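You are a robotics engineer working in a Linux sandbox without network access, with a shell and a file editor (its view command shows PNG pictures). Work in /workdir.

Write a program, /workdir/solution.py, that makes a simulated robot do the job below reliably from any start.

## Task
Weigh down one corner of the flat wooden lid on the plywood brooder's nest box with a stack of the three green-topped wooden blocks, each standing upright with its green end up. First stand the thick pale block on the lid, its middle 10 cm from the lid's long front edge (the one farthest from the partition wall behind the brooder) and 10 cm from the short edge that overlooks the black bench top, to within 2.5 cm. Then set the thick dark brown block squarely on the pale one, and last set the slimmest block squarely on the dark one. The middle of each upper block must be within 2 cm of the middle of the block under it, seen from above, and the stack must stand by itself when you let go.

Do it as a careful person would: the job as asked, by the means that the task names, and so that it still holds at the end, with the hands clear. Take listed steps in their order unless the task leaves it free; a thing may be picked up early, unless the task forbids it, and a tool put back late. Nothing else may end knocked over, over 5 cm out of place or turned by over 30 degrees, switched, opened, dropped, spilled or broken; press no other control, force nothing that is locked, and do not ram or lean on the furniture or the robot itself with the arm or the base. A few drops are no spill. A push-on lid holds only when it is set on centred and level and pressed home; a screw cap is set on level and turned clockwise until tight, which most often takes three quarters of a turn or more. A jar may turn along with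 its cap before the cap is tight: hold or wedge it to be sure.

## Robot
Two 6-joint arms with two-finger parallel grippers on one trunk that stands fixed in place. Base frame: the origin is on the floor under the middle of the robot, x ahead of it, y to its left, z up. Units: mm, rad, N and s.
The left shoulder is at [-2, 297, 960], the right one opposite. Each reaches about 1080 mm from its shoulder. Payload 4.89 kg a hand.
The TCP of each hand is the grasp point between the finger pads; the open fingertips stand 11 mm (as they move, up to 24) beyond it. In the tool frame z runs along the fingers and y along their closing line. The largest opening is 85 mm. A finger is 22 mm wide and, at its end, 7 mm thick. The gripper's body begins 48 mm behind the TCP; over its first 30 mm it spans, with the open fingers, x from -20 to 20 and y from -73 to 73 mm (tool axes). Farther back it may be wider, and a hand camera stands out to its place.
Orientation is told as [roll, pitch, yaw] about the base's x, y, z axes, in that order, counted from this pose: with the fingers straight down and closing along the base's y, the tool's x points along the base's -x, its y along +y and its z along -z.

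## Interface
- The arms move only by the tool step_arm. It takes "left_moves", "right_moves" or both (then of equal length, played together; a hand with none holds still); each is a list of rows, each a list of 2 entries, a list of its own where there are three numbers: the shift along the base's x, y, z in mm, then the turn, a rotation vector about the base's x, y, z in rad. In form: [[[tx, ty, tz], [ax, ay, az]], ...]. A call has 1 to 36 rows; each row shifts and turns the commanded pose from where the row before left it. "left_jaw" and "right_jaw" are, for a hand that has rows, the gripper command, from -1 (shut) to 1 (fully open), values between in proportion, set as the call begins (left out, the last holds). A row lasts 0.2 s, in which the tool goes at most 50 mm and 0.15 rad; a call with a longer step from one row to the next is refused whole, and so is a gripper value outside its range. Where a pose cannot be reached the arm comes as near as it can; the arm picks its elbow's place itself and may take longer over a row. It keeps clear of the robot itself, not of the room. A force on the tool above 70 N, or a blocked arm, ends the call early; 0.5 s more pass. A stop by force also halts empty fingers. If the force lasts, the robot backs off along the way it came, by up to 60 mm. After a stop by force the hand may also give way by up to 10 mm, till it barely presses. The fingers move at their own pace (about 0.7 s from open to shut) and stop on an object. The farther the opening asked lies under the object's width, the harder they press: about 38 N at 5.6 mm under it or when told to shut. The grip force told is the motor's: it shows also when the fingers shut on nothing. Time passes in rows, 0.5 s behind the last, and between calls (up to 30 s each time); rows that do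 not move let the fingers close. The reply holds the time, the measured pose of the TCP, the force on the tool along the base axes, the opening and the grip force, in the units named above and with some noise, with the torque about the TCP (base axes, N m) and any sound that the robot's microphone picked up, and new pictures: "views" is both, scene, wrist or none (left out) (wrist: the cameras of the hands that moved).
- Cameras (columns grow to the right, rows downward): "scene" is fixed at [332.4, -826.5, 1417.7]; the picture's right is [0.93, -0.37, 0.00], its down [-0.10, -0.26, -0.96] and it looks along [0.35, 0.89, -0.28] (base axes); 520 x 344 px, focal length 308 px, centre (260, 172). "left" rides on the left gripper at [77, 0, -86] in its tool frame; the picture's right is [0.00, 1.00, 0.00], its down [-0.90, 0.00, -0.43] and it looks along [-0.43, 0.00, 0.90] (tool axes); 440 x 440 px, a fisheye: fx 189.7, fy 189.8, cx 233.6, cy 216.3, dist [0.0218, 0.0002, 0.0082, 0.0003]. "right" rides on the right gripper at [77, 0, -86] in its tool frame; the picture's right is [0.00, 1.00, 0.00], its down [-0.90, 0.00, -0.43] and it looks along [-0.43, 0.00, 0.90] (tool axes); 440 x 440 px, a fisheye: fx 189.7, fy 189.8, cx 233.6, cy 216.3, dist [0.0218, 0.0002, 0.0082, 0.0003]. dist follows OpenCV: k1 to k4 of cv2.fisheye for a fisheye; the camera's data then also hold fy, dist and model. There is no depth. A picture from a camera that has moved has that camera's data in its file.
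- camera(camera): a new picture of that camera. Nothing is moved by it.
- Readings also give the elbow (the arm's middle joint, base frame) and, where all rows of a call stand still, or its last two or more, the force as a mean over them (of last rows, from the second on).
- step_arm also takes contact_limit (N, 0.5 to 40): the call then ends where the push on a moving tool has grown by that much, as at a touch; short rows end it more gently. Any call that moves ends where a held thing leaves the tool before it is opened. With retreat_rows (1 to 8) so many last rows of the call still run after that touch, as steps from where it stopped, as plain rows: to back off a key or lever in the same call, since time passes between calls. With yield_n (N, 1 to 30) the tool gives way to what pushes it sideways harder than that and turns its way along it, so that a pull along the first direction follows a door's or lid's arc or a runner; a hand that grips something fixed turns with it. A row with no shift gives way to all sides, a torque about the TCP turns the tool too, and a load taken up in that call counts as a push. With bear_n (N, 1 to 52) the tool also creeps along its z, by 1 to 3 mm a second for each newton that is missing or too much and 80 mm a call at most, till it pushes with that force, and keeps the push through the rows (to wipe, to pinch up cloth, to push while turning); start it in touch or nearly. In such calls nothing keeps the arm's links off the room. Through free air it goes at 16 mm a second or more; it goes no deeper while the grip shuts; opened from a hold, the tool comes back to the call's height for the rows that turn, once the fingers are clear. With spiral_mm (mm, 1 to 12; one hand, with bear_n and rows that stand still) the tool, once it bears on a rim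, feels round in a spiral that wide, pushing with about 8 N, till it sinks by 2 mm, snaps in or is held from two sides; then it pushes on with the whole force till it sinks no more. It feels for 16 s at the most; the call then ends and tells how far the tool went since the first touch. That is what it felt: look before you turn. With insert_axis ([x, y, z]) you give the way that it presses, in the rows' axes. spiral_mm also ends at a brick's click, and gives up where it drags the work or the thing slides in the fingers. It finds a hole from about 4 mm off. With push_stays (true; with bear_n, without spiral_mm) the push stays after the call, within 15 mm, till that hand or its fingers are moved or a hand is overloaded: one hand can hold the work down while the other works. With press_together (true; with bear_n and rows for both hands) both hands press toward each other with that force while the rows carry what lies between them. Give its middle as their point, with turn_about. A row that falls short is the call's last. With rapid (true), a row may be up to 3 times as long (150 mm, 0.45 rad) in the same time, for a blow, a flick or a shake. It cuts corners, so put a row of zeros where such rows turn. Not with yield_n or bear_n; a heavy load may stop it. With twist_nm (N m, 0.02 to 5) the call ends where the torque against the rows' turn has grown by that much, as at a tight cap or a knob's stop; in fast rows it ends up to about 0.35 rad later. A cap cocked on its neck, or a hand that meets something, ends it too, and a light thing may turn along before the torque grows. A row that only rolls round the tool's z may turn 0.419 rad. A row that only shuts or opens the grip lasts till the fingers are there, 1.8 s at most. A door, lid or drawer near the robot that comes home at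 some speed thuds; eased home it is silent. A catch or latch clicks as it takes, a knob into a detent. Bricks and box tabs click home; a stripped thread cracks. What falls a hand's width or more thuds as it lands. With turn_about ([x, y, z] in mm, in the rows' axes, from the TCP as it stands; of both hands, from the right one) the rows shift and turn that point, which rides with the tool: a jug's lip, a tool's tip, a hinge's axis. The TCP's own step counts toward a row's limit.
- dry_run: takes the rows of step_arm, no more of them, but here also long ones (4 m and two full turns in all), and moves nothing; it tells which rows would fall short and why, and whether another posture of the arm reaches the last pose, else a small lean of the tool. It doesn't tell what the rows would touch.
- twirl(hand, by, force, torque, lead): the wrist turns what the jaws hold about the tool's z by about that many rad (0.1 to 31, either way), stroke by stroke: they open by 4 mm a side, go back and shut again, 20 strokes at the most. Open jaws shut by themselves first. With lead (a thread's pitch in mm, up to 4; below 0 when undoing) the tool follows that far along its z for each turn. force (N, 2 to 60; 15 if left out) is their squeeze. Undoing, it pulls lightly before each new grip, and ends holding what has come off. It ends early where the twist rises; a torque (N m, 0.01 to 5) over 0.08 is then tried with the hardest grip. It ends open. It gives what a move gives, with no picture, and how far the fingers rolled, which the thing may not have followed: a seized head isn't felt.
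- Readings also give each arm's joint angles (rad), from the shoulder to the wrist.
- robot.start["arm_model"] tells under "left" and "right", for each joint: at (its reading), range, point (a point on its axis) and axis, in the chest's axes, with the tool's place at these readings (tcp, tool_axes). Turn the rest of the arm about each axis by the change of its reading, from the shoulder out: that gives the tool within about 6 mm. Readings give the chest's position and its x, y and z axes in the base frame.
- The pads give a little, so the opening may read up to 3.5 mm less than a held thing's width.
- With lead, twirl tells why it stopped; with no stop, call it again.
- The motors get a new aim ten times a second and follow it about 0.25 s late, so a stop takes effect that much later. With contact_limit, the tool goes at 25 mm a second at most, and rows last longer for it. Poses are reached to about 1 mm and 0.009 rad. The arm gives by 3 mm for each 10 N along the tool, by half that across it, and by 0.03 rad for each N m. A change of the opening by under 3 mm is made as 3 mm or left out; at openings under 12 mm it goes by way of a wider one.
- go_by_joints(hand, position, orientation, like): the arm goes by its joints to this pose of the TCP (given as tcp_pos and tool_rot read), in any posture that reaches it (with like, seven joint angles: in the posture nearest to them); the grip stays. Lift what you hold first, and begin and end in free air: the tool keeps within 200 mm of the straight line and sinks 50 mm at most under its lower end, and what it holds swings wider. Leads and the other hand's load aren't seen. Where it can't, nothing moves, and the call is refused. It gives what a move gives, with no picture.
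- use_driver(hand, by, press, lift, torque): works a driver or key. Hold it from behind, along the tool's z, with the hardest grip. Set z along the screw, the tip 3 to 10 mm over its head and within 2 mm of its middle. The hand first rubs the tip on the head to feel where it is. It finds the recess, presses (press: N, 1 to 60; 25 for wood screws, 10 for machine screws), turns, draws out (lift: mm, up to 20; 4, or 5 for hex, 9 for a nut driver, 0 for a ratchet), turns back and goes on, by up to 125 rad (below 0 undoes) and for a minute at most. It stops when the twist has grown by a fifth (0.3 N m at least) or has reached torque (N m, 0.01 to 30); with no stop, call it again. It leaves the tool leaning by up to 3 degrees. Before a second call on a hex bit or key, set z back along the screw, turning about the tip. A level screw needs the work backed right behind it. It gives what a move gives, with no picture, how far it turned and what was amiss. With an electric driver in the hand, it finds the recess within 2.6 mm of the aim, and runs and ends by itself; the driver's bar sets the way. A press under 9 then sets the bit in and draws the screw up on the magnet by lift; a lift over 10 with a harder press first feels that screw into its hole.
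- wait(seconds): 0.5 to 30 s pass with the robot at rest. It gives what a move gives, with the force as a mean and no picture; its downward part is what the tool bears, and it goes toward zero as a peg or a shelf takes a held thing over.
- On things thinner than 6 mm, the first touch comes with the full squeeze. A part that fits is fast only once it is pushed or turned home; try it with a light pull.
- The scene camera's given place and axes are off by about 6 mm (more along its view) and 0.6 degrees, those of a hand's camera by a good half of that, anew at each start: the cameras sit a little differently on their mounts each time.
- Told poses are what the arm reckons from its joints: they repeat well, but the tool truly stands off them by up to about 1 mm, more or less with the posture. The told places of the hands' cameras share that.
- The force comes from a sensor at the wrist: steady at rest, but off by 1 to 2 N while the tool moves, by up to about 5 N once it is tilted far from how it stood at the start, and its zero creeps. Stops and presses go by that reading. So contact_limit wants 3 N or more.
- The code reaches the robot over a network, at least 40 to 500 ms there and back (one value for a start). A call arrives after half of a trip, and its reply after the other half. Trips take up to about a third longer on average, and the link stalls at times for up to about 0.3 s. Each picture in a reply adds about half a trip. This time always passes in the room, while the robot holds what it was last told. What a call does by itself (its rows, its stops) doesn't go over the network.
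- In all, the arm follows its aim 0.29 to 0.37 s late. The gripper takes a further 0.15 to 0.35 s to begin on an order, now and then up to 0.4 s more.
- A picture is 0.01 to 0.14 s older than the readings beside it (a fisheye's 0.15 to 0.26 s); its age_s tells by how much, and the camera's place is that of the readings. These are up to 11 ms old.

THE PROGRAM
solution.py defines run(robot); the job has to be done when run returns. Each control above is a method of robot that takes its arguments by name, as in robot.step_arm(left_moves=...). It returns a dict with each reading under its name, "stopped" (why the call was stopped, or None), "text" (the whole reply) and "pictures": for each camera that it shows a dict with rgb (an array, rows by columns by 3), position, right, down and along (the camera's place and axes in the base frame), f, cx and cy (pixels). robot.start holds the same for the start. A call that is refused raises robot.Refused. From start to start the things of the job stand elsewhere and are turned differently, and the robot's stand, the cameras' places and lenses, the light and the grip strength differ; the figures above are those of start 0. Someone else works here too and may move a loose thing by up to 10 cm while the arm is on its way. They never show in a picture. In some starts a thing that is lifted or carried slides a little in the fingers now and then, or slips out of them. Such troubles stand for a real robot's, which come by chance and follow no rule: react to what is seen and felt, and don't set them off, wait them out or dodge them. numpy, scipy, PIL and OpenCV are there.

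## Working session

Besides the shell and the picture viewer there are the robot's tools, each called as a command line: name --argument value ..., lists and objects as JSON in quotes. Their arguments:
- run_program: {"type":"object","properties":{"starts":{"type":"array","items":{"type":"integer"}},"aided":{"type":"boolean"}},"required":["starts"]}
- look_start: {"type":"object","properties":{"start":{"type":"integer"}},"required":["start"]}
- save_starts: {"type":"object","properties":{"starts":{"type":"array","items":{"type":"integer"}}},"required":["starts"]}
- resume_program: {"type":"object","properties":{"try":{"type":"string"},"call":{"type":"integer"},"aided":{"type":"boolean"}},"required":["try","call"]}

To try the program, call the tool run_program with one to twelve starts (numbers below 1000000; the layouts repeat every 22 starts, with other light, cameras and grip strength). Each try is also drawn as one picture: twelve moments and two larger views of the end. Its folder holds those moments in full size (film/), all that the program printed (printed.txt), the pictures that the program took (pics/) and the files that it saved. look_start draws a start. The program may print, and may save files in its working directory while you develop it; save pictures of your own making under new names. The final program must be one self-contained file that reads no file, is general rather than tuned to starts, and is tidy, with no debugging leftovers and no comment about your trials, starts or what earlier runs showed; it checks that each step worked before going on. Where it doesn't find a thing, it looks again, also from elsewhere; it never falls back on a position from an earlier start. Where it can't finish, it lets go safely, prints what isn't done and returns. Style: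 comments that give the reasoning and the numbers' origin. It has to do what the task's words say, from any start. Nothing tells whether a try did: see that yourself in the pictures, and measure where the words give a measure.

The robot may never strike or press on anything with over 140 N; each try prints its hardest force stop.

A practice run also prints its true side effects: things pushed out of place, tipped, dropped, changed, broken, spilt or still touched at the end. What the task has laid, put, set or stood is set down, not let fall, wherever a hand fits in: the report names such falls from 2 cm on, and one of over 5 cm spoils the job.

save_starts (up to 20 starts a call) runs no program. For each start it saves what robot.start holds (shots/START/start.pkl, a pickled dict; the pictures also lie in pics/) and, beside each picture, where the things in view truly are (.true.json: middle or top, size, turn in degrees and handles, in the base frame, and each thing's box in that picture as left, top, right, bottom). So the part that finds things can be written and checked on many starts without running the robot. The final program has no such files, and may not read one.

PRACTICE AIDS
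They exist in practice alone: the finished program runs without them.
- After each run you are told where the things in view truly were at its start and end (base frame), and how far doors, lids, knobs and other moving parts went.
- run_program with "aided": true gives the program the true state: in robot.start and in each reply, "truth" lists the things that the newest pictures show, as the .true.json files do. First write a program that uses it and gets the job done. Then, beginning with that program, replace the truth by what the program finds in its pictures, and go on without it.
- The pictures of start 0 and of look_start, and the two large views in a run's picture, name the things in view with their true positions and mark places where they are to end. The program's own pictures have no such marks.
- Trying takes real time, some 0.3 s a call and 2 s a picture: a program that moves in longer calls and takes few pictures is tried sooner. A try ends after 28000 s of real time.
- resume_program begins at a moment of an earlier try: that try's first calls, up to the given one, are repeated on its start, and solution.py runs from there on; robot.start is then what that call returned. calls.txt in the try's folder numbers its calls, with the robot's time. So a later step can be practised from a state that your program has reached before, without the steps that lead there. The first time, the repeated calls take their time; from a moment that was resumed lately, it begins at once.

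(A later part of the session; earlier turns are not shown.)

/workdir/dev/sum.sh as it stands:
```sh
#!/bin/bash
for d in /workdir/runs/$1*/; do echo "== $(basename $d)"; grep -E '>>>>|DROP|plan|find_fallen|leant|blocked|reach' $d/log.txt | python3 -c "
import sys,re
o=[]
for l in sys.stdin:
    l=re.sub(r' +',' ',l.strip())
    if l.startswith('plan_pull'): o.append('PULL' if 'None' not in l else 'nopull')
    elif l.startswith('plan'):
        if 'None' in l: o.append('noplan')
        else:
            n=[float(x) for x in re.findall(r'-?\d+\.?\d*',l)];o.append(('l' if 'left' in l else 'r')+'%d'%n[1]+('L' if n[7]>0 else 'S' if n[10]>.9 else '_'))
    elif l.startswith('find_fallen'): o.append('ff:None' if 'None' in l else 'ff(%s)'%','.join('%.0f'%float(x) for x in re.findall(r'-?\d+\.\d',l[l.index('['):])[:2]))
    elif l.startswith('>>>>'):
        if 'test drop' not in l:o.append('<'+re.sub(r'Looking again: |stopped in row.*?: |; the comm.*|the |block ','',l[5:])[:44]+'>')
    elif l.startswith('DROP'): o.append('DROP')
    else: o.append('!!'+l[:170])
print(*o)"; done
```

run_program --starts '[7,40,43,48,51,14]' --aided true

```text
start 7: the program ran to its end; ended at 222 s after 120 calls; force stops 0; side effects: none; picture: runs/020_start7/film.png
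truly, at the start (base frame, mm): ash turning blank middle [736.0, 38.0, 925.0], turned -129.0 degrees; nest box lid middle [990.0, 325.0, 1200.0], turned -129.0 degrees; walnut turning blank middle [657.0, -59.0, 928.0], turned -129.0 degrees; beech turning blank middle [581.0, -152.0, 924.0], turned -129.0 degrees
truly, at the end (base frame, mm): ash turning blank middle [828.0, 281.0, 1245.0], turned -129.0 degrees; nest box lid middle [990.0, 325.0, 1200.0], turned -129.0 degrees; walnut turning blank middle [829.0, 279.0, 1351.0], turned -129.0 degrees; beech turning blank middle [831.0, 277.0, 1455.0], turned -130.0 degrees; brooder door bolt middle [760.0, -252.0, 1110.0], slid to 0.0 (shut 0.0, open 22.0); brooder door middle [833.0, -194.0, 1231.0], slid to 199.4 (shut 0.0, open 250.0)
truly, parts that move: brooder door slides from 0 (shut) to 250 (open) mm: 199.4 at the start, 199.4 to 199.4 on the way, 199.4 at the end; brooder door bolt slides from 0 (shut) to 22 (open) mm: 0 at the start, 0 to 0 on the way, 0 at the end; vice jaw slides from 0 (shut) to 100 (open) mm: 96 at the start, 96 to 96 on the way, 96 at the end; vice handle turns from 0 (shut) to 4500 (open) degrees: 4320 at the start, 4320 to 4320 on the way, 4320 at the end
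Looking again: the pale block seems to have been moved.
Done: the pale, the dark and the slim block stand stacked on the lid's corner.

start 40: the program ran to its end; ended at 267 s after 131 calls; force stops 0; side effects: none; picture: runs/020_start40/film.png
truly, at the start (base frame, mm): ash turning blank middle [736.0, 59.0, 937.0], turned -133.0 degrees; nest box lid middle [1007.0, 329.0, 1211.0], turned -133.0 degrees; walnut turning blank middle [651.0, -33.0, 939.0], turned -133.0 degrees; beech turning blank middle [570.0, -121.0, 936.0], turned -133.0 degrees
truly, at the end (base frame, mm): ash turning blank middle [842.0, 296.0, 1256.0], turned -124.0 degrees; nest box lid middle [1007.0, 329.0, 1211.0], turned -133.0 degrees; walnut turning blank middle [844.0, 296.0, 1362.0], turned -124.0 degrees; beech turning blank middle [846.0, 295.0, 1467.0], turned -125.0 degrees; brooder door bolt middle [742.0, -233.0, 1121.0], slid to 0.0 (shut 0.0, open 22.0); brooder door middle [818.0, -179.0, 1242.0], slid to 199.4 (shut 0.0, open 250.0)
truly, parts that move: brooder door slides from 0 (shut) to 250 (open) mm: 199.4 at the start, 199.4 to 199.4 on the way, 199.4 at the end; brooder door bolt slides from 0 (shut) to 22 (open) mm: 0 at the start, 0 to 0 on the way, 0 at the end; vice jaw slides from 0 (shut) to 100 (open) mm: 96 at the start, 96 to 96 on the way, 96 at the end; vice handle turns from 0 (shut) to 4500 (open) degrees: 4320 at the start, 4320 to 4320 on the way, 4320 at the end
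Looking again: the block has slid too far in the fingers.
Looking again: the dark block seems to have been moved.
Done: the pale, the dark and the slim block stand stacked on the lid's corner.

start 43: the program ran to its end; ended at 306 s after 135 calls; force stops 0; side effects: none; picture: runs/020_start43/film.png
truly, at the start (base frame, mm): ash turning blank middle [701.0, -15.0, 922.0], turned -135.0 degrees; nest box lid middle [983.0, 244.0, 1196.0], turned -135.0 degrees; walnut turning blank middle [612.0, -103.0, 924.0], turned -135.0 degrees; beech turning blank middle [527.0, -188.0, 921.0], turned -135.0 degrees
truly, at the end (base frame, mm): ash turning blank middle [817.0, 216.0, 1241.0], turned -136.0 degrees; nest box lid middle [983.0, 244.0, 1196.0], turned -135.0 degrees; walnut turning blank middle [820.0, 215.0, 1347.0], turned -136.0 degrees; beech turning blank middle [822.0, 212.0, 1452.0], turned -137.0 degrees; brooder door bolt middle [695.0, -306.0, 1106.0], slid to 0.0 (shut 0.0, open 22.0); brooder door middle [773.0, -256.0, 1227.0], slid to 199.4 (shut 0.0, open 250.0)
truly, parts that move: brooder door slides from 0 (shut) to 250 (open) mm: 199.4 at the start, 199.4 to 199.4 on the way, 199.4 at the end; brooder door bolt slides from 0 (shut) to 22 (open) mm: 0 at the start, 0 to 0 on the way, 0 at the end; vice jaw slides from 0 (shut) to 100 (open) mm: 96 at the start, 96 to 96 on the way, 96 at the end; vice handle turns from 0 (shut) to 4500 (open) degrees: 4320 at the start, 4320 to 4320 on the way, 4320 at the end
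Looking again: stopped in row 10 (left hand): the held thing left the tool; the commanded pose is now the measured one.
Done: the pale, the dark and the slim block stand stacked on the lid's corner.

start 48: the program ran to its end; ended at 259 s after 133 calls; force stops 0; side effects: none; picture: runs/020_start48/film.png
truly, at the start (base frame, mm): ash turning blank middle [705.0, -70.0, 941.0], turned -134.0 degrees; nest box lid middle [982.0, 194.0, 1216.0], turned -134.0 degrees; walnut turning blank middle [618.0, -161.0, 944.0], turned -134.0 degrees; beech turning blank middle [535.0, -247.0, 940.0], turned -134.0 degrees
truly, at the end (base frame, mm): ash turning blank middle [817.0, 164.0, 1261.0], turned -134.0 degrees; nest box lid middle [982.0, 194.0, 1216.0], turned -134.0 degrees; walnut turning blank middle [819.0, 163.0, 1366.0], turned -133.0 degrees; beech turning blank middle [821.0, 160.0, 1471.0], turned -134.0 degrees; brooder door bolt middle [705.0, -362.0, 1126.0], slid to 0.0 (shut 0.0, open 22.0); brooder door middle [782.0, -310.0, 1247.0], slid to 199.4 (shut 0.0, open 250.0)
truly, parts that move: brooder door slides from 0 (shut) to 250 (open) mm: 199.4 at the start, 199.4 to 199.4 on the way, 199.4 at the end; brooder door bolt slides from 0 (shut) to 22 (open) mm: 0 at the start, 0 to 0 on the way, 0 at the end; vice jaw slides from 0 (shut) to 100 (open) mm: 96 at the start, 96 to 96 on the way, 96 at the end; vice handle turns from 0 (shut) to 4500 (open) degrees: 4320 at the start, 4320 to 4320 on the way, 4320 at the end
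Looking again: the block has slid too far in the fingers.
Looking again: the block has slid too far in the fingers.
Done: the pale, the dark and the slim block stand stacked on the lid's corner.

start 51: the program ran to its end; ended at 172 s after 87 calls; force stops 0; side effects: none; picture: runs/020_start51/film.png
truly, at the start (base frame, mm): ash turning blank middle [736.0, 38.0, 934.0], turned -129.0 degrees; nest box lid middle [990.0, 325.0, 1208.0], turned -129.0 degrees; walnut turning blank middle [657.0, -59.0, 936.0], turned -129.0 degrees; beech turning blank middle [581.0, -152.0, 933.0], turned -129.0 degrees
truly, at the end (base frame, mm): ash turning blank middle [828.0, 280.0, 1253.0], turned -130.0 degrees; nest box lid middle [990.0, 325.0, 1208.0], turned -129.0 degrees; walnut turning blank middle [829.0, 278.0, 1359.0], turned -130.0 degrees; beech turning blank middle [831.0, 276.0, 1464.0], turned -130.0 degrees; brooder door bolt middle [760.0, -252.0, 1118.0], slid to 0.0 (shut 0.0, open 22.0); brooder door middle [833.0, -194.0, 1239.0], slid to 199.4 (shut 0.0, open 250.0)
truly, parts that move: brooder door slides from 0 (shut) to 250 (open) mm: 199.4 at the start, 199.4 to 199.4 on the way, 199.4 at the end; brooder door bolt slides from 0 (shut) to 22 (open) mm: 0 at the start, 0 to 0 on the way, 0 at the end; vice jaw slides from 0 (shut) to 100 (open) mm: 96 at the start, 96 to 96 on the way, 96 at the end; vice handle turns from 0 (shut) to 4500 (open) degrees: 4320 at the start, 4320 to 4320 on the way, 4320 at the end
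Done: the pale, the dark and the slim block stand stacked on the lid's corner.

start 14: the program ran to its end; ended at 242 s after 132 calls; force stops 0; side effects: none; picture: runs/020_start14/film.png
truly, at the start (base frame, mm): ash turning blank middle [703.0, -26.0, 938.0], turned -129.0 degrees; nest box lid middle [956.0, 261.0, 1213.0], turned -129.0 degrees; walnut turning blank middle [624.0, -123.0, 941.0], turned -129.0 degrees; beech turning blank middle [549.0, -217.0, 937.0], turned -129.0 degrees
truly, at the end (base frame, mm): ash turning blank middle [795.0, 215.0, 1258.0], turned -129.0 degrees; nest box lid middle [956.0, 261.0, 1213.0], turned -129.0 degrees; walnut turning blank middle [796.0, 213.0, 1364.0], turned -130.0 degrees; beech turning blank middle [798.0, 212.0, 1468.0], turned -130.0 degrees; brooder door bolt middle [728.0, -316.0, 1123.0], slid to 0.0 (shut 0.0, open 22.0); brooder door middle [801.0, -258.0, 1244.0], slid to 199.4 (shut 0.0, open 250.0)
truly, parts that move: brooder door slides from 0 (shut) to 250 (open) mm: 199.4 at the start, 199.4 to 199.4 on the way, 199.4 at the end; brooder door bolt slides from 0 (shut) to 22 (open) mm: 0 at the start, 0 to 0 on the way, 0 at the end; vice jaw slides from 0 (shut) to 100 (open) mm: 96 at the start, 96 to 96 on the way, 96 at the end; vice handle turns from 0 (shut) to 4500 (open) degrees: 4320 at the start, 4320 to 4320 on the way, 4320 at the end
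Looking again: the block has slid too far in the fingers.
Looking again: stopped in row 5 (left hand): the held thing left the tool; the commanded pose is now the measured one.
Done: the pale, the dark and the slim block stand stacked on the lid's corner.
```

```bash
cd /workdir && dev/sum.sh 020; grep -h -B12 -A14 "Looking again: stopped" runs/020_start43/log.txt runs/020_start14/log.txt | cut -c1-190
```

```text
== 020_start14
l60L l60L l60L <has slid too far in fingers.> l60L <held thing left tool> l60L <Done: pale, dark and slim stand stacked on l>
== 020_start40
l60L l60L <has slid too far in fingers.> l60L <dark seems to have been moved.> l60L l60L <Done: pale, dark and slim stand stacked on l>
== 020_start43
l60L l60L l60L <held thing left tool> ff(266,206) r60S l60L <Done: pale, dark and slim stand stacked on l>
== 020_start48
l60L l60L l60L <has slid too far in fingers.> l60L <has slid too far in fingers.> l60L <Done: pale, dark and slim stand stacked on l>
== 020_start51
l60L l60L l60L <Done: pale, dark and slim stand stacked on l>
== 020_start7
l60L <pale seems to have been moved.> l20S l60L l60L l60L <Done: pale, dark and slim stand stacked on l>
travel/move/step l 138.9 [ 391.0  122.0 -181.0]  F [1.3, 1.8, -1.3] o 85.1 
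  pic 26 take
  still True 0.74 [ 0.2  0.6  0.3] slim [ 390.3  186.5 -271.1] z[ 0.0  0.0  1.0] err [-0.5  0.9 -1.2] dyaw -0.5 tilt 0/0
take/feel/step l 143.1 [ 391.0  123.0 -240.0]  F [0.8, 2.0, -1.0] o 85.1 
  pic 27 take
  still True 0.81 [ 0.7  3.0  1.3] slim [ 390.7  188.8 -270.0] z[ 0.0  0.0  1.0] err [-0.0  3.3 -0.2] dyaw -1.0 tilt 0/0
take/feel/step l 147.1 [ 391.0  170.0 -268.0]  F [1.2, 1.7, -1.6] o 85.1 
take/set_jaws/step l 149.6 [ 391.0  170.0 -268.0]  F [0.8, 1.9, -1.3] o 54.1 
transfer/move/step l 152.1 [ 391.0  169.0 -208.0]  F [1.2, 1.8, -3.8] o 54.1 
  pic 28 check_load
  find_held 0.1 q0.75 slim [ 390.0  185.5 -209.6] z[-0.0 -0.0  1.0] err [-0.8 -0.0  0.3] dyaw -0.1 tilt 1/0
carry/move/step l 155.6 [ 239.0  211.0 -209.0] row 10 (left hand): the held thing left the tool; the comma F [1.2, 1.7, -1.3] o 0.0 
>>>> Looking again: stopped in row 10 (left hand): the held thing left the tool; the commanded pose is now the measured one.
let_go/set_jaws/step l 156.9 [ 239.0  211.0 -209.0]  F [1.0, 1.8, -1.0] o 0.0 
let_go/feel/step l 160.5 [ 239.0  211.0 -149.0]  F [1.0, 1.7, -1.6] o 0.0 
let_go/set_jaws/step l 162.9 [ 239.0  211.0 -149.0]  F [1.3, 1.8, -1.8] o 84.8 
travel/move/step l 166.2 [ 239.0  211.0  150.0]  F [1.4, 1.8, -1.9] o 84.8 
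travel/move/step l 170.1 [-103.0   32.0  336.0]  F [1.0, 1.4, -1.6] o 84.8 
  pic 29 inspect
  locate 0.2 q0.94 dark [-101.0  106.1  154.1] z[ 0.0  0.0  1.0] err [-0.4  2.8 -2.1] dyaw -1.3 tilt 0/0
travel/move/step l 176.0 [391.0 112.0 -90.0]  F [1.8, 1.7, -1.5] o 84.8 
  pic 30 inspect
  locate 0.2 q0.36 None
travel/move/step l 179.3 [390.0 177.0 -76.0]  F [0.6, 1.3, -1.3] o 84.8 
  pic 31 inspect
  locate 0.3 q0.36 None
travel/move/step l 183.2 [ 220.0   20.0   81.0]  F [0.3, 0.9, -0.9] o 84.8 
--
take/feel/step l 167.3 [ 176.0  157.0 -239.0]  F [-0.1, -1.1, 0.7] o 85.2 
  pic 34 take
  still True 0.75 [ 0.6  1.6  2.1] slim [ 179.9  222.5 -268.8] z[ 0.0  0.0  1.0] err [ 0.7  1.4 -0.8] dyaw -2.8 tilt 0/0
take/feel/step l 170.9 [ 178.0  205.0 -267.0]  F [-0.2, -1.2, 0.0] o 85.2 
take/set_jaws/step l 173.3 [ 179.0  205.0 -267.0]  F [-0.5, -1.9, 1.0] o 54.0 
transfer/move/step l 175.6 [ 178.0  205.0 -207.0]  F [-0.2, -1.2, -2.2] o 54.0 
  pic 35 check_load
  find_held 0.1 q0.78 slim [ 179.1  221.1 -208.9] z[ 0.0  0.0  1.0] err [-0.1 -0.0 -1.8] dyaw 0.3 tilt 1/0
carry/move/step l 177.5 [ 169.0  204.0 -207.0]  F [0.0, -1.4, -1.8] o 54.0 
  pic 36 check_load
  find_held 0.1 q0.80 slim [ 169.9  220.0 -209.3] z[ 0.0  0.0  1.0] err [-0.7 -0.6 -1.2] dyaw 0.3 tilt 2/0
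carry/move/step l 179.4 [ 169.0  204.0 -141.0] row 5 (left hand): the held thing left the tool; the comman F [0.0, -1.3, 0.3] o 22.1 
>>>> Looking again: stopped in row 5 (left hand): the held thing left the tool; the commanded pose is now the measured one.
let_go/set_jaws/step l 180.4 [ 170.0  204.0 -141.0]  F [-0.1, -1.0, 0.3] o 0.0 
let_go/feel/step l 183.8 [170.0 204.0 -81.0]  F [0.2, -1.2, 0.1] o 0.0 
let_go/set_jaws/step l 185.8 [170.0 204.0 -81.0]  F [0.0, -1.4, -0.1] o 85.2 
travel/move/step l 188.5 [ 170.0  204.0  150.0]  F [0.2, -1.5, -0.1] o 85.2 
travel/move/step l 191.9 [-100.0   32.0  337.0]  F [0.0, -1.3, -0.3] o 85.2 
  pic 37 inspect
  locate 0.2 q0.98 dark [-99.3 105.4 156.0] z[ 0.0  0.0  1.0] err [-0.6  1.8 -2.9] dyaw 0.6 tilt 0/0
travel/move/step l 195.5 [ 176.0  147.0  150.0]  F [-0.2, -1.0, 0.6] o 85.2 
travel/move/step l 198.1 [176.0 146.0 -89.0]  F [-0.3, -1.3, 1.0] o 85.2 
  pic 38 inspect
  locate 0.2 q0.82 slim [ 173.9  229.6 -271.3] z[ 0.0  0.0  1.0] err [-0.4  0.8 -3.2] dyaw 1.1 tilt 0/0
travel/move/step l 200.2 [167.0 156.0 -90.0]  F [-0.4, -1.4, 0.3] o 85.2 
  pic 39 inspect
  locate 0.2 q0.86 slim [ 174.3  227.5 -270.2] z[ 0.0  0.0  1.0] err [ 0.0 -1.2 -2.2] dyaw 1.1 tilt 0/0
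```

View /workdir/runs/020_start43/film.png

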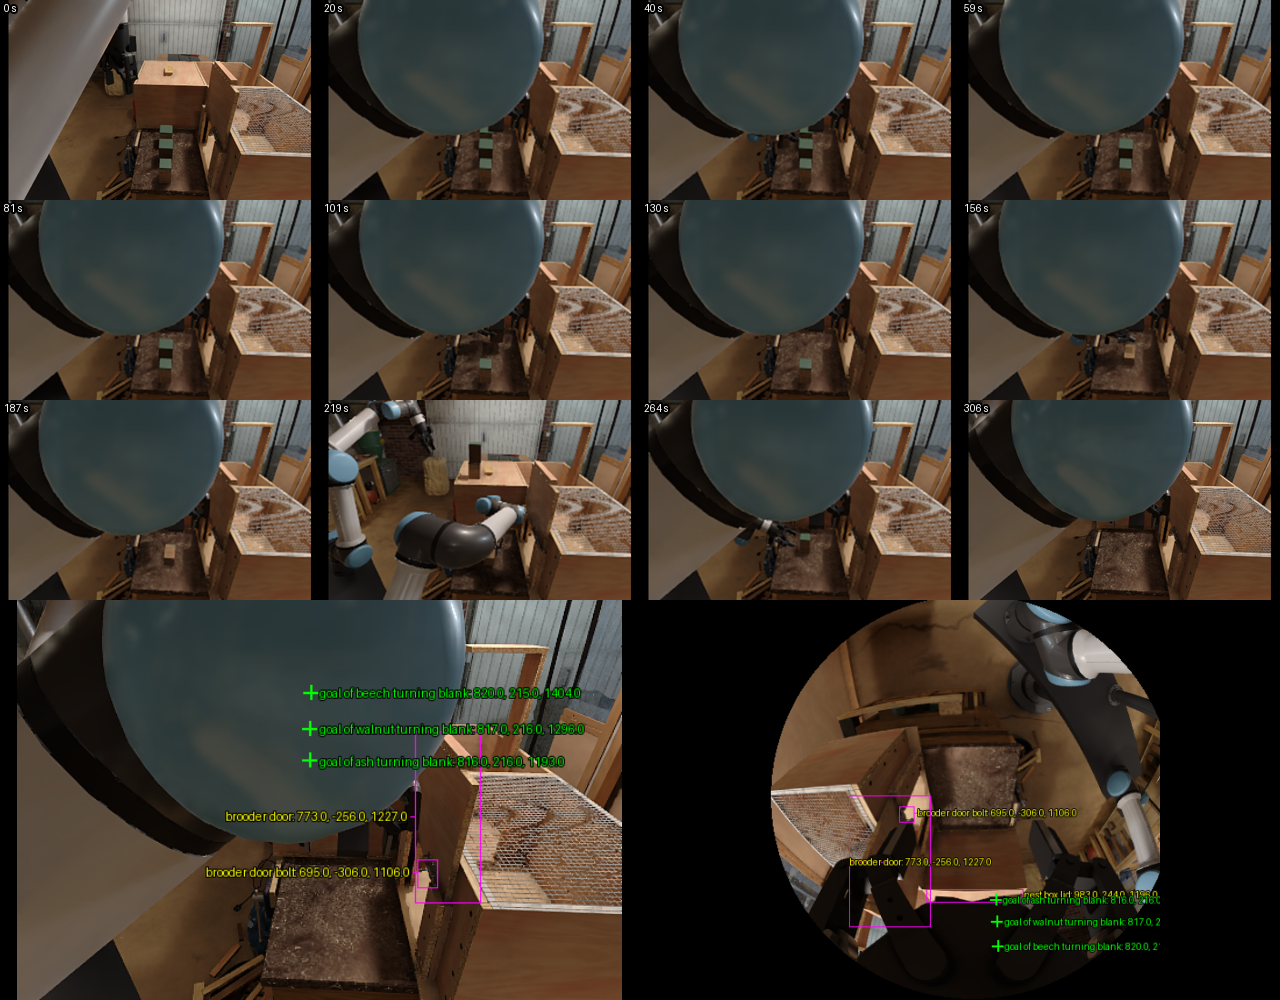

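```bash
cd /workdir && for m in black ruff flake8 pyflakes pycodestyle pylint; do python3 -c "import $m" 2>/dev/null && echo have $m; done; python3 --version; cat src/[a-y]_*.py | awk 'length>100' | wc -l;  cat src/[a-y]_*.py | awk 'length>110' | wc -l; cat src/[a-y]_*.py | awk 'length>120' | wc -l; cat dev/t11.py dev/lib.py dev/lay.py; sed -n 1,60p dev/t22.py
```

```text
Python 3.13.15
71
15
0
from lib import *
import time
class J(Job):
    def __init__(s): pass
for r in RUNS[:22]:
    L=log(r);T=L[0]['truth'];lid=true_lid(T);B=[true_block(T[n]) for n in NAMES];j=J();j.lid=lid;t0=time.time()
    P={s:j.lookout(*PARK[s]) for s in PARK};out=[]
    room=Room('left',lid,B,P['right']);site=choose_site(room);out.append('%.2f'%(turn_between(lid,site)[2]-np.pi/2))
    s1l=Pose(np.array([520,220,1490.]),tool_axes(heading(-.3),30));s1r=Pose(np.array([470,-220,1490.]),tool_axes(heading(.5),30));C=j.lookout(*CORNER_LOOKOUT)
    n=lambda p:'X' if p is None else str(len(p))
    cur=j.lookout(*BENCH_LOOKOUTS[0])
    out.append(n(Room('left',lid,[],s1r).route(s1l,C))+n(Room('right',lid,[],C).route(s1r,P['right']))+n(room.route(C,cur)))
    out.append('B'+''.join(n(room.route(cur,j.lookout(*l))) for l in BENCH_LOOKOUTS))
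    base=site
    for i,b in enumerate(B):
        goal=replace(b,pose=base.shifted(b.length*UP));O=[x for x in B if x is not b]
        room=Room('left',lid,B,P['right']);vp=list(room.viewpoints(b));o=str(len(vp))+':'+n(room.route(cur,vp[0]))
        m=plan([Room(s,lid,O,P[OTHER[s]]) for s in P],b,O,[goal])
        tool=m.source.pose@m.grip;o+=n(room.route(vp[0],room.raised(stood_off(tool))))
        load=replace(b,pose=m.grip.inverse());lv=m.room.leaving_pose(load,m.target,m.grip);end=m.room.raised(lv)
        p=m.room.route(room.raised(tool),m.room.entry(lv),load);o+=n(p)+str(lid.to_local(p[0].to_base(load.middle))[:2].round().astype(int))
        B[i]=goal;base=goal.pose;room=Room('left',lid,B,P['right']);vp=list(room.viewpoints(goal));cur=vp[0];o+=n(room.route(stood_off(lv),cur))+':'+str(len(vp))
        out.append(o+' %s t%d up%d %d|'%(m.room.side[0],round(np.degrees(np.arccos(-m.grip.axes[2,2]))),end.pos[2]-lv.pos[2],on_lid(lid,m.target)))
        if i==1: out.append('L'+''.join(n(room.route(cur,j.lookout(*l))) for l in LID_LOOKOUTS+[PARK['left']]))
    print(r[9:].ljust(2),*out,round(time.time()-t0,1))
import glob,sys,types
src=''.join(open(f).read() for f in sorted(glob.glob('/workdir/src/[a-y]_*.py')))
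exec(compile(src,'all','exec'))
from data import *
from common import frame
np.set_printoptions(precision=1,suppress=True,linewidth=220,floatmode='fixed',sign=' ')
NAMES=['ash turning blank','walnut turning blank','beech turning blank']
def true_lid(T):
    c,u,v=frame(T);c[2]-=3;return Pose(c,np.column_stack([u,v,UP]))
TSIZES=dict(zip(NAMES,((72,103),(70,108),(54,101))))
def true_block(t):
    p=np.array(t['centre']);p[2]=t['foot_top_z'][1]
    return Block(Pose(p,upright_axes(np.radians(t['yaw']))),*TSIZES[t['name']])
def mkview(e,off=None):
    V=View(e['pic'],Pose(*e['tool']),e['opening'])
    if off is not None:V.remount(off[e['cam']])
    return V
def offsets(L):
    return {c:find_mount_offset([mkview(e) for e in L[:5] if e['cam']==c]) for c in('left','right')}
def draw(V,outline,scale=3,im=None,col=(255,0,255)):
    if im is None: im=cv2.resize((255*(np.clip(V.rgb,0,255)/255)**.6).astype(np.uint8),None,fx=scale,fy=scale,interpolation=cv2.INTER_CUBIC)
    if outline is None: return im
    p,n,seen=edge_pixels(V,outline)
    for a in p[seen]: cv2.circle(im,tuple(np.round((a+.5)*scale-.5).astype(int).tolist()),1 if scale>2 else 0,col,-1)
    return im
SHORT=dict(zip(('pale','dark','slim'),NAMES))
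def view(e):
    V=mkview(e);V.remount(e['off']);return V
def eblock(e,n): return Block(Pose(*e['blocks'][n]),*SIZES[n])
Q=[0]
_fo=fit_outline
def fit_outline(*a,**k):
    r=_fo(*a,**k);Q.append(r[1]);return r
from lib import *
import os
if not os.path.exists('/workdir/dev/lay.pkl'): pickle.dump([log(r)[0]['truth'] for r in RUNS[:22]],open('/workdir/dev/lay.pkl','wb'))
LAY=pickle.load(open('/workdir/dev/lay.pkl','rb'))
class J(Job):
    def __init__(s,lid): s.lid=lid
# whole recovery, simulated on the planner alone
from lay import *
import t20,time,sys
rng=t20.rng
class S(J):
    def inspect(s,n): return True
    def noisy(s,b,k=1):
        m=Pose(b.middle,np.eye(3));return replace(b,pose=m@nudge_pose(rng.normal(size=6)*(1.5,1.5,0,0,0,.025)*k)@(m.inverse()@b.pose))
    def start(s,side,n):
        P={x:s.lookout(*PARK[x]) for x in PARK};room=Room(side,s.lid,list(s.blocks.values()),P[OTHER[side]])
        vp=list(Room('left',s.lid,list(s.blocks.values()),P['right']).viewpoints(s.blocks[n]))
        if len(vp)<2:s.tr.append('VP%d'%len(vp))
        return room,(vp[0] if side=='left' and vp else P[side])
    def transfer(s,n,m):
        room,a=s.start(m.room.side,n)
        if room.route(a,room.raised(stood_off(m.source.pose@m.grip))) is None: raise Setback('noway')
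        s.blocks[n]=s.noisy(m.target);s.tr.append(n[0]+m.room.side[0]+('L' if on_lid(s.lid,m.target) else 'S' if m.target.upright else '_'))
        room,a=s.start(m.room.side,n)
        if room.route(stood_off(m.target.pose@m.grip),a) is None: s.tr.append('NOBACK')
    def pull(s,n,room,tool,shift):
        room,a=s.start(room.side,n)
        if room.route(a,tool.shifted(CARRY*UP)) is None: raise Setback('noway pull')
        s.blocks[n]=s.noisy(s.blocks[n].shifted(shift-5*unit(shift)),2);s.tr.append(n[0]+room.side[0]+'P')
        if room.gap(tool.shifted(shift+CARRY*UP))<3: s.tr.append('OPENHIT')
T0=time.time()
while time.time()-T0<float(sys.argv[2]):
    i=rng.integers(22);T=LAY[i];lid=true_lid(T);j=S(lid);j.hands=PARK;j.tr=[];q=rng.integers(3);n=list(SIZES)[q]
    j.site=base=choose_site(Room('left',lid,[],j.lookout(*PARK['right'])));j.blocks={}
    for k,x in enumerate(SIZES):
        base=base.shifted(SIZES[x][1]*UP);j.blocks[x]=Block(base,*SIZES[x]) if k<q else true_block(T[SHORT[x]])
    while True:
        b,k,yaw=t20.sample(lid,n,j.others(n));pts=b.pose.to_base(block_outline(b,10)[0])
        if min(box_distance(x,pts).min() for x in [o.box for o in j.others(n)]+[(lid,*FURNITURE[0]),(lid,*FURNITURE[2])])<15: break
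    j.blocks[n]=b;t0=time.time();res='LOOP'
    try:
        for _ in range(9):
            todo,goal=j.next_goal()
            if n not in todo: res='ok';break
            j.advance(todo,goal)
    except Setback as e: res=str(e)
    print(res,len(j.tr),i,n,k,lid.to_local(b.middle)[:2].round(),round(np.degrees(yaw)),*j.tr,round(time.time()-t0),flush=True)
```

```bash
cd /workdir && cp -r src src_020 && (cd dev; export OMP_NUM_THREADS=1 OPENBLAS_NUM_THREADS=1; python3 t11.py > /tmp/t11_before.txt 2>&1 &) ; awk 'length>100 {print FILENAME":"FNR":"length}' src/*.py | sed 's/src\///' | tr '\n' ' '
```

```text
a_geometry.py:18:101 a_geometry.py:91:102 a_geometry.py:111:101 b_vision.py:139:102 b_vision.py:219:102 b_vision.py:281:102 b_vision.py:299:109 b_vision.py:314:102 b_vision.py:318:106 b_vision.py:319:107 b_vision.py:328:104 b_vision.py:344:102 b_vision.py:350:105 b_vision.py:363:106 b_vision.py:375:103 b_vision.py:378:104 b_vision.py:381:102 b_vision.py:392:117 c_plan.py:14:109 c_plan.py:18:101 c_plan.py:39:103 c_plan.py:53:112 c_plan.py:54:111 c_plan.py:63:106 c_plan.py:100:113 c_plan.py:103:112 c_plan.py:117:108 c_plan.py:129:112 c_plan.py:132:103 c_plan.py:148:101 c_plan.py:160:112 c_plan.py:193:103 c_plan.py:200:118 c_plan.py:201:104 c_plan.py:202:105 c_plan.py:204:119 c_plan.py:206:113 c_plan.py:218:110 c_plan.py:252:114 c_plan.py:253:102 c_plan.py:265:110 c_plan.py:279:104 c_plan.py:290:101 c_plan.py:297:113 c_plan.py:305:103 c_plan.py:320:102 c_plan.py:334:110 c_plan.py:337:113 d_job.py:58:101 d_job.py:67:107 d_job.py:90:101 d_job.py:144:105 d_job.py:155:101 d_job.py:168:101 d_job.py:180:104 d_job.py:181:110 d_job.py:192:105 d_job.py:194:109 d_job.py:200:102 d_job.py:274:109 d_job.py:311:103 d_job.py:336:102 d_job.py:341:101 d_job.py:342:101 d_job.py:343:114 d_job.py:350:105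 d_job.py:355:114 d_job.py:373:104 d_job.py:376:101 d_job.py:378:107 d_job.py:414:105 
```

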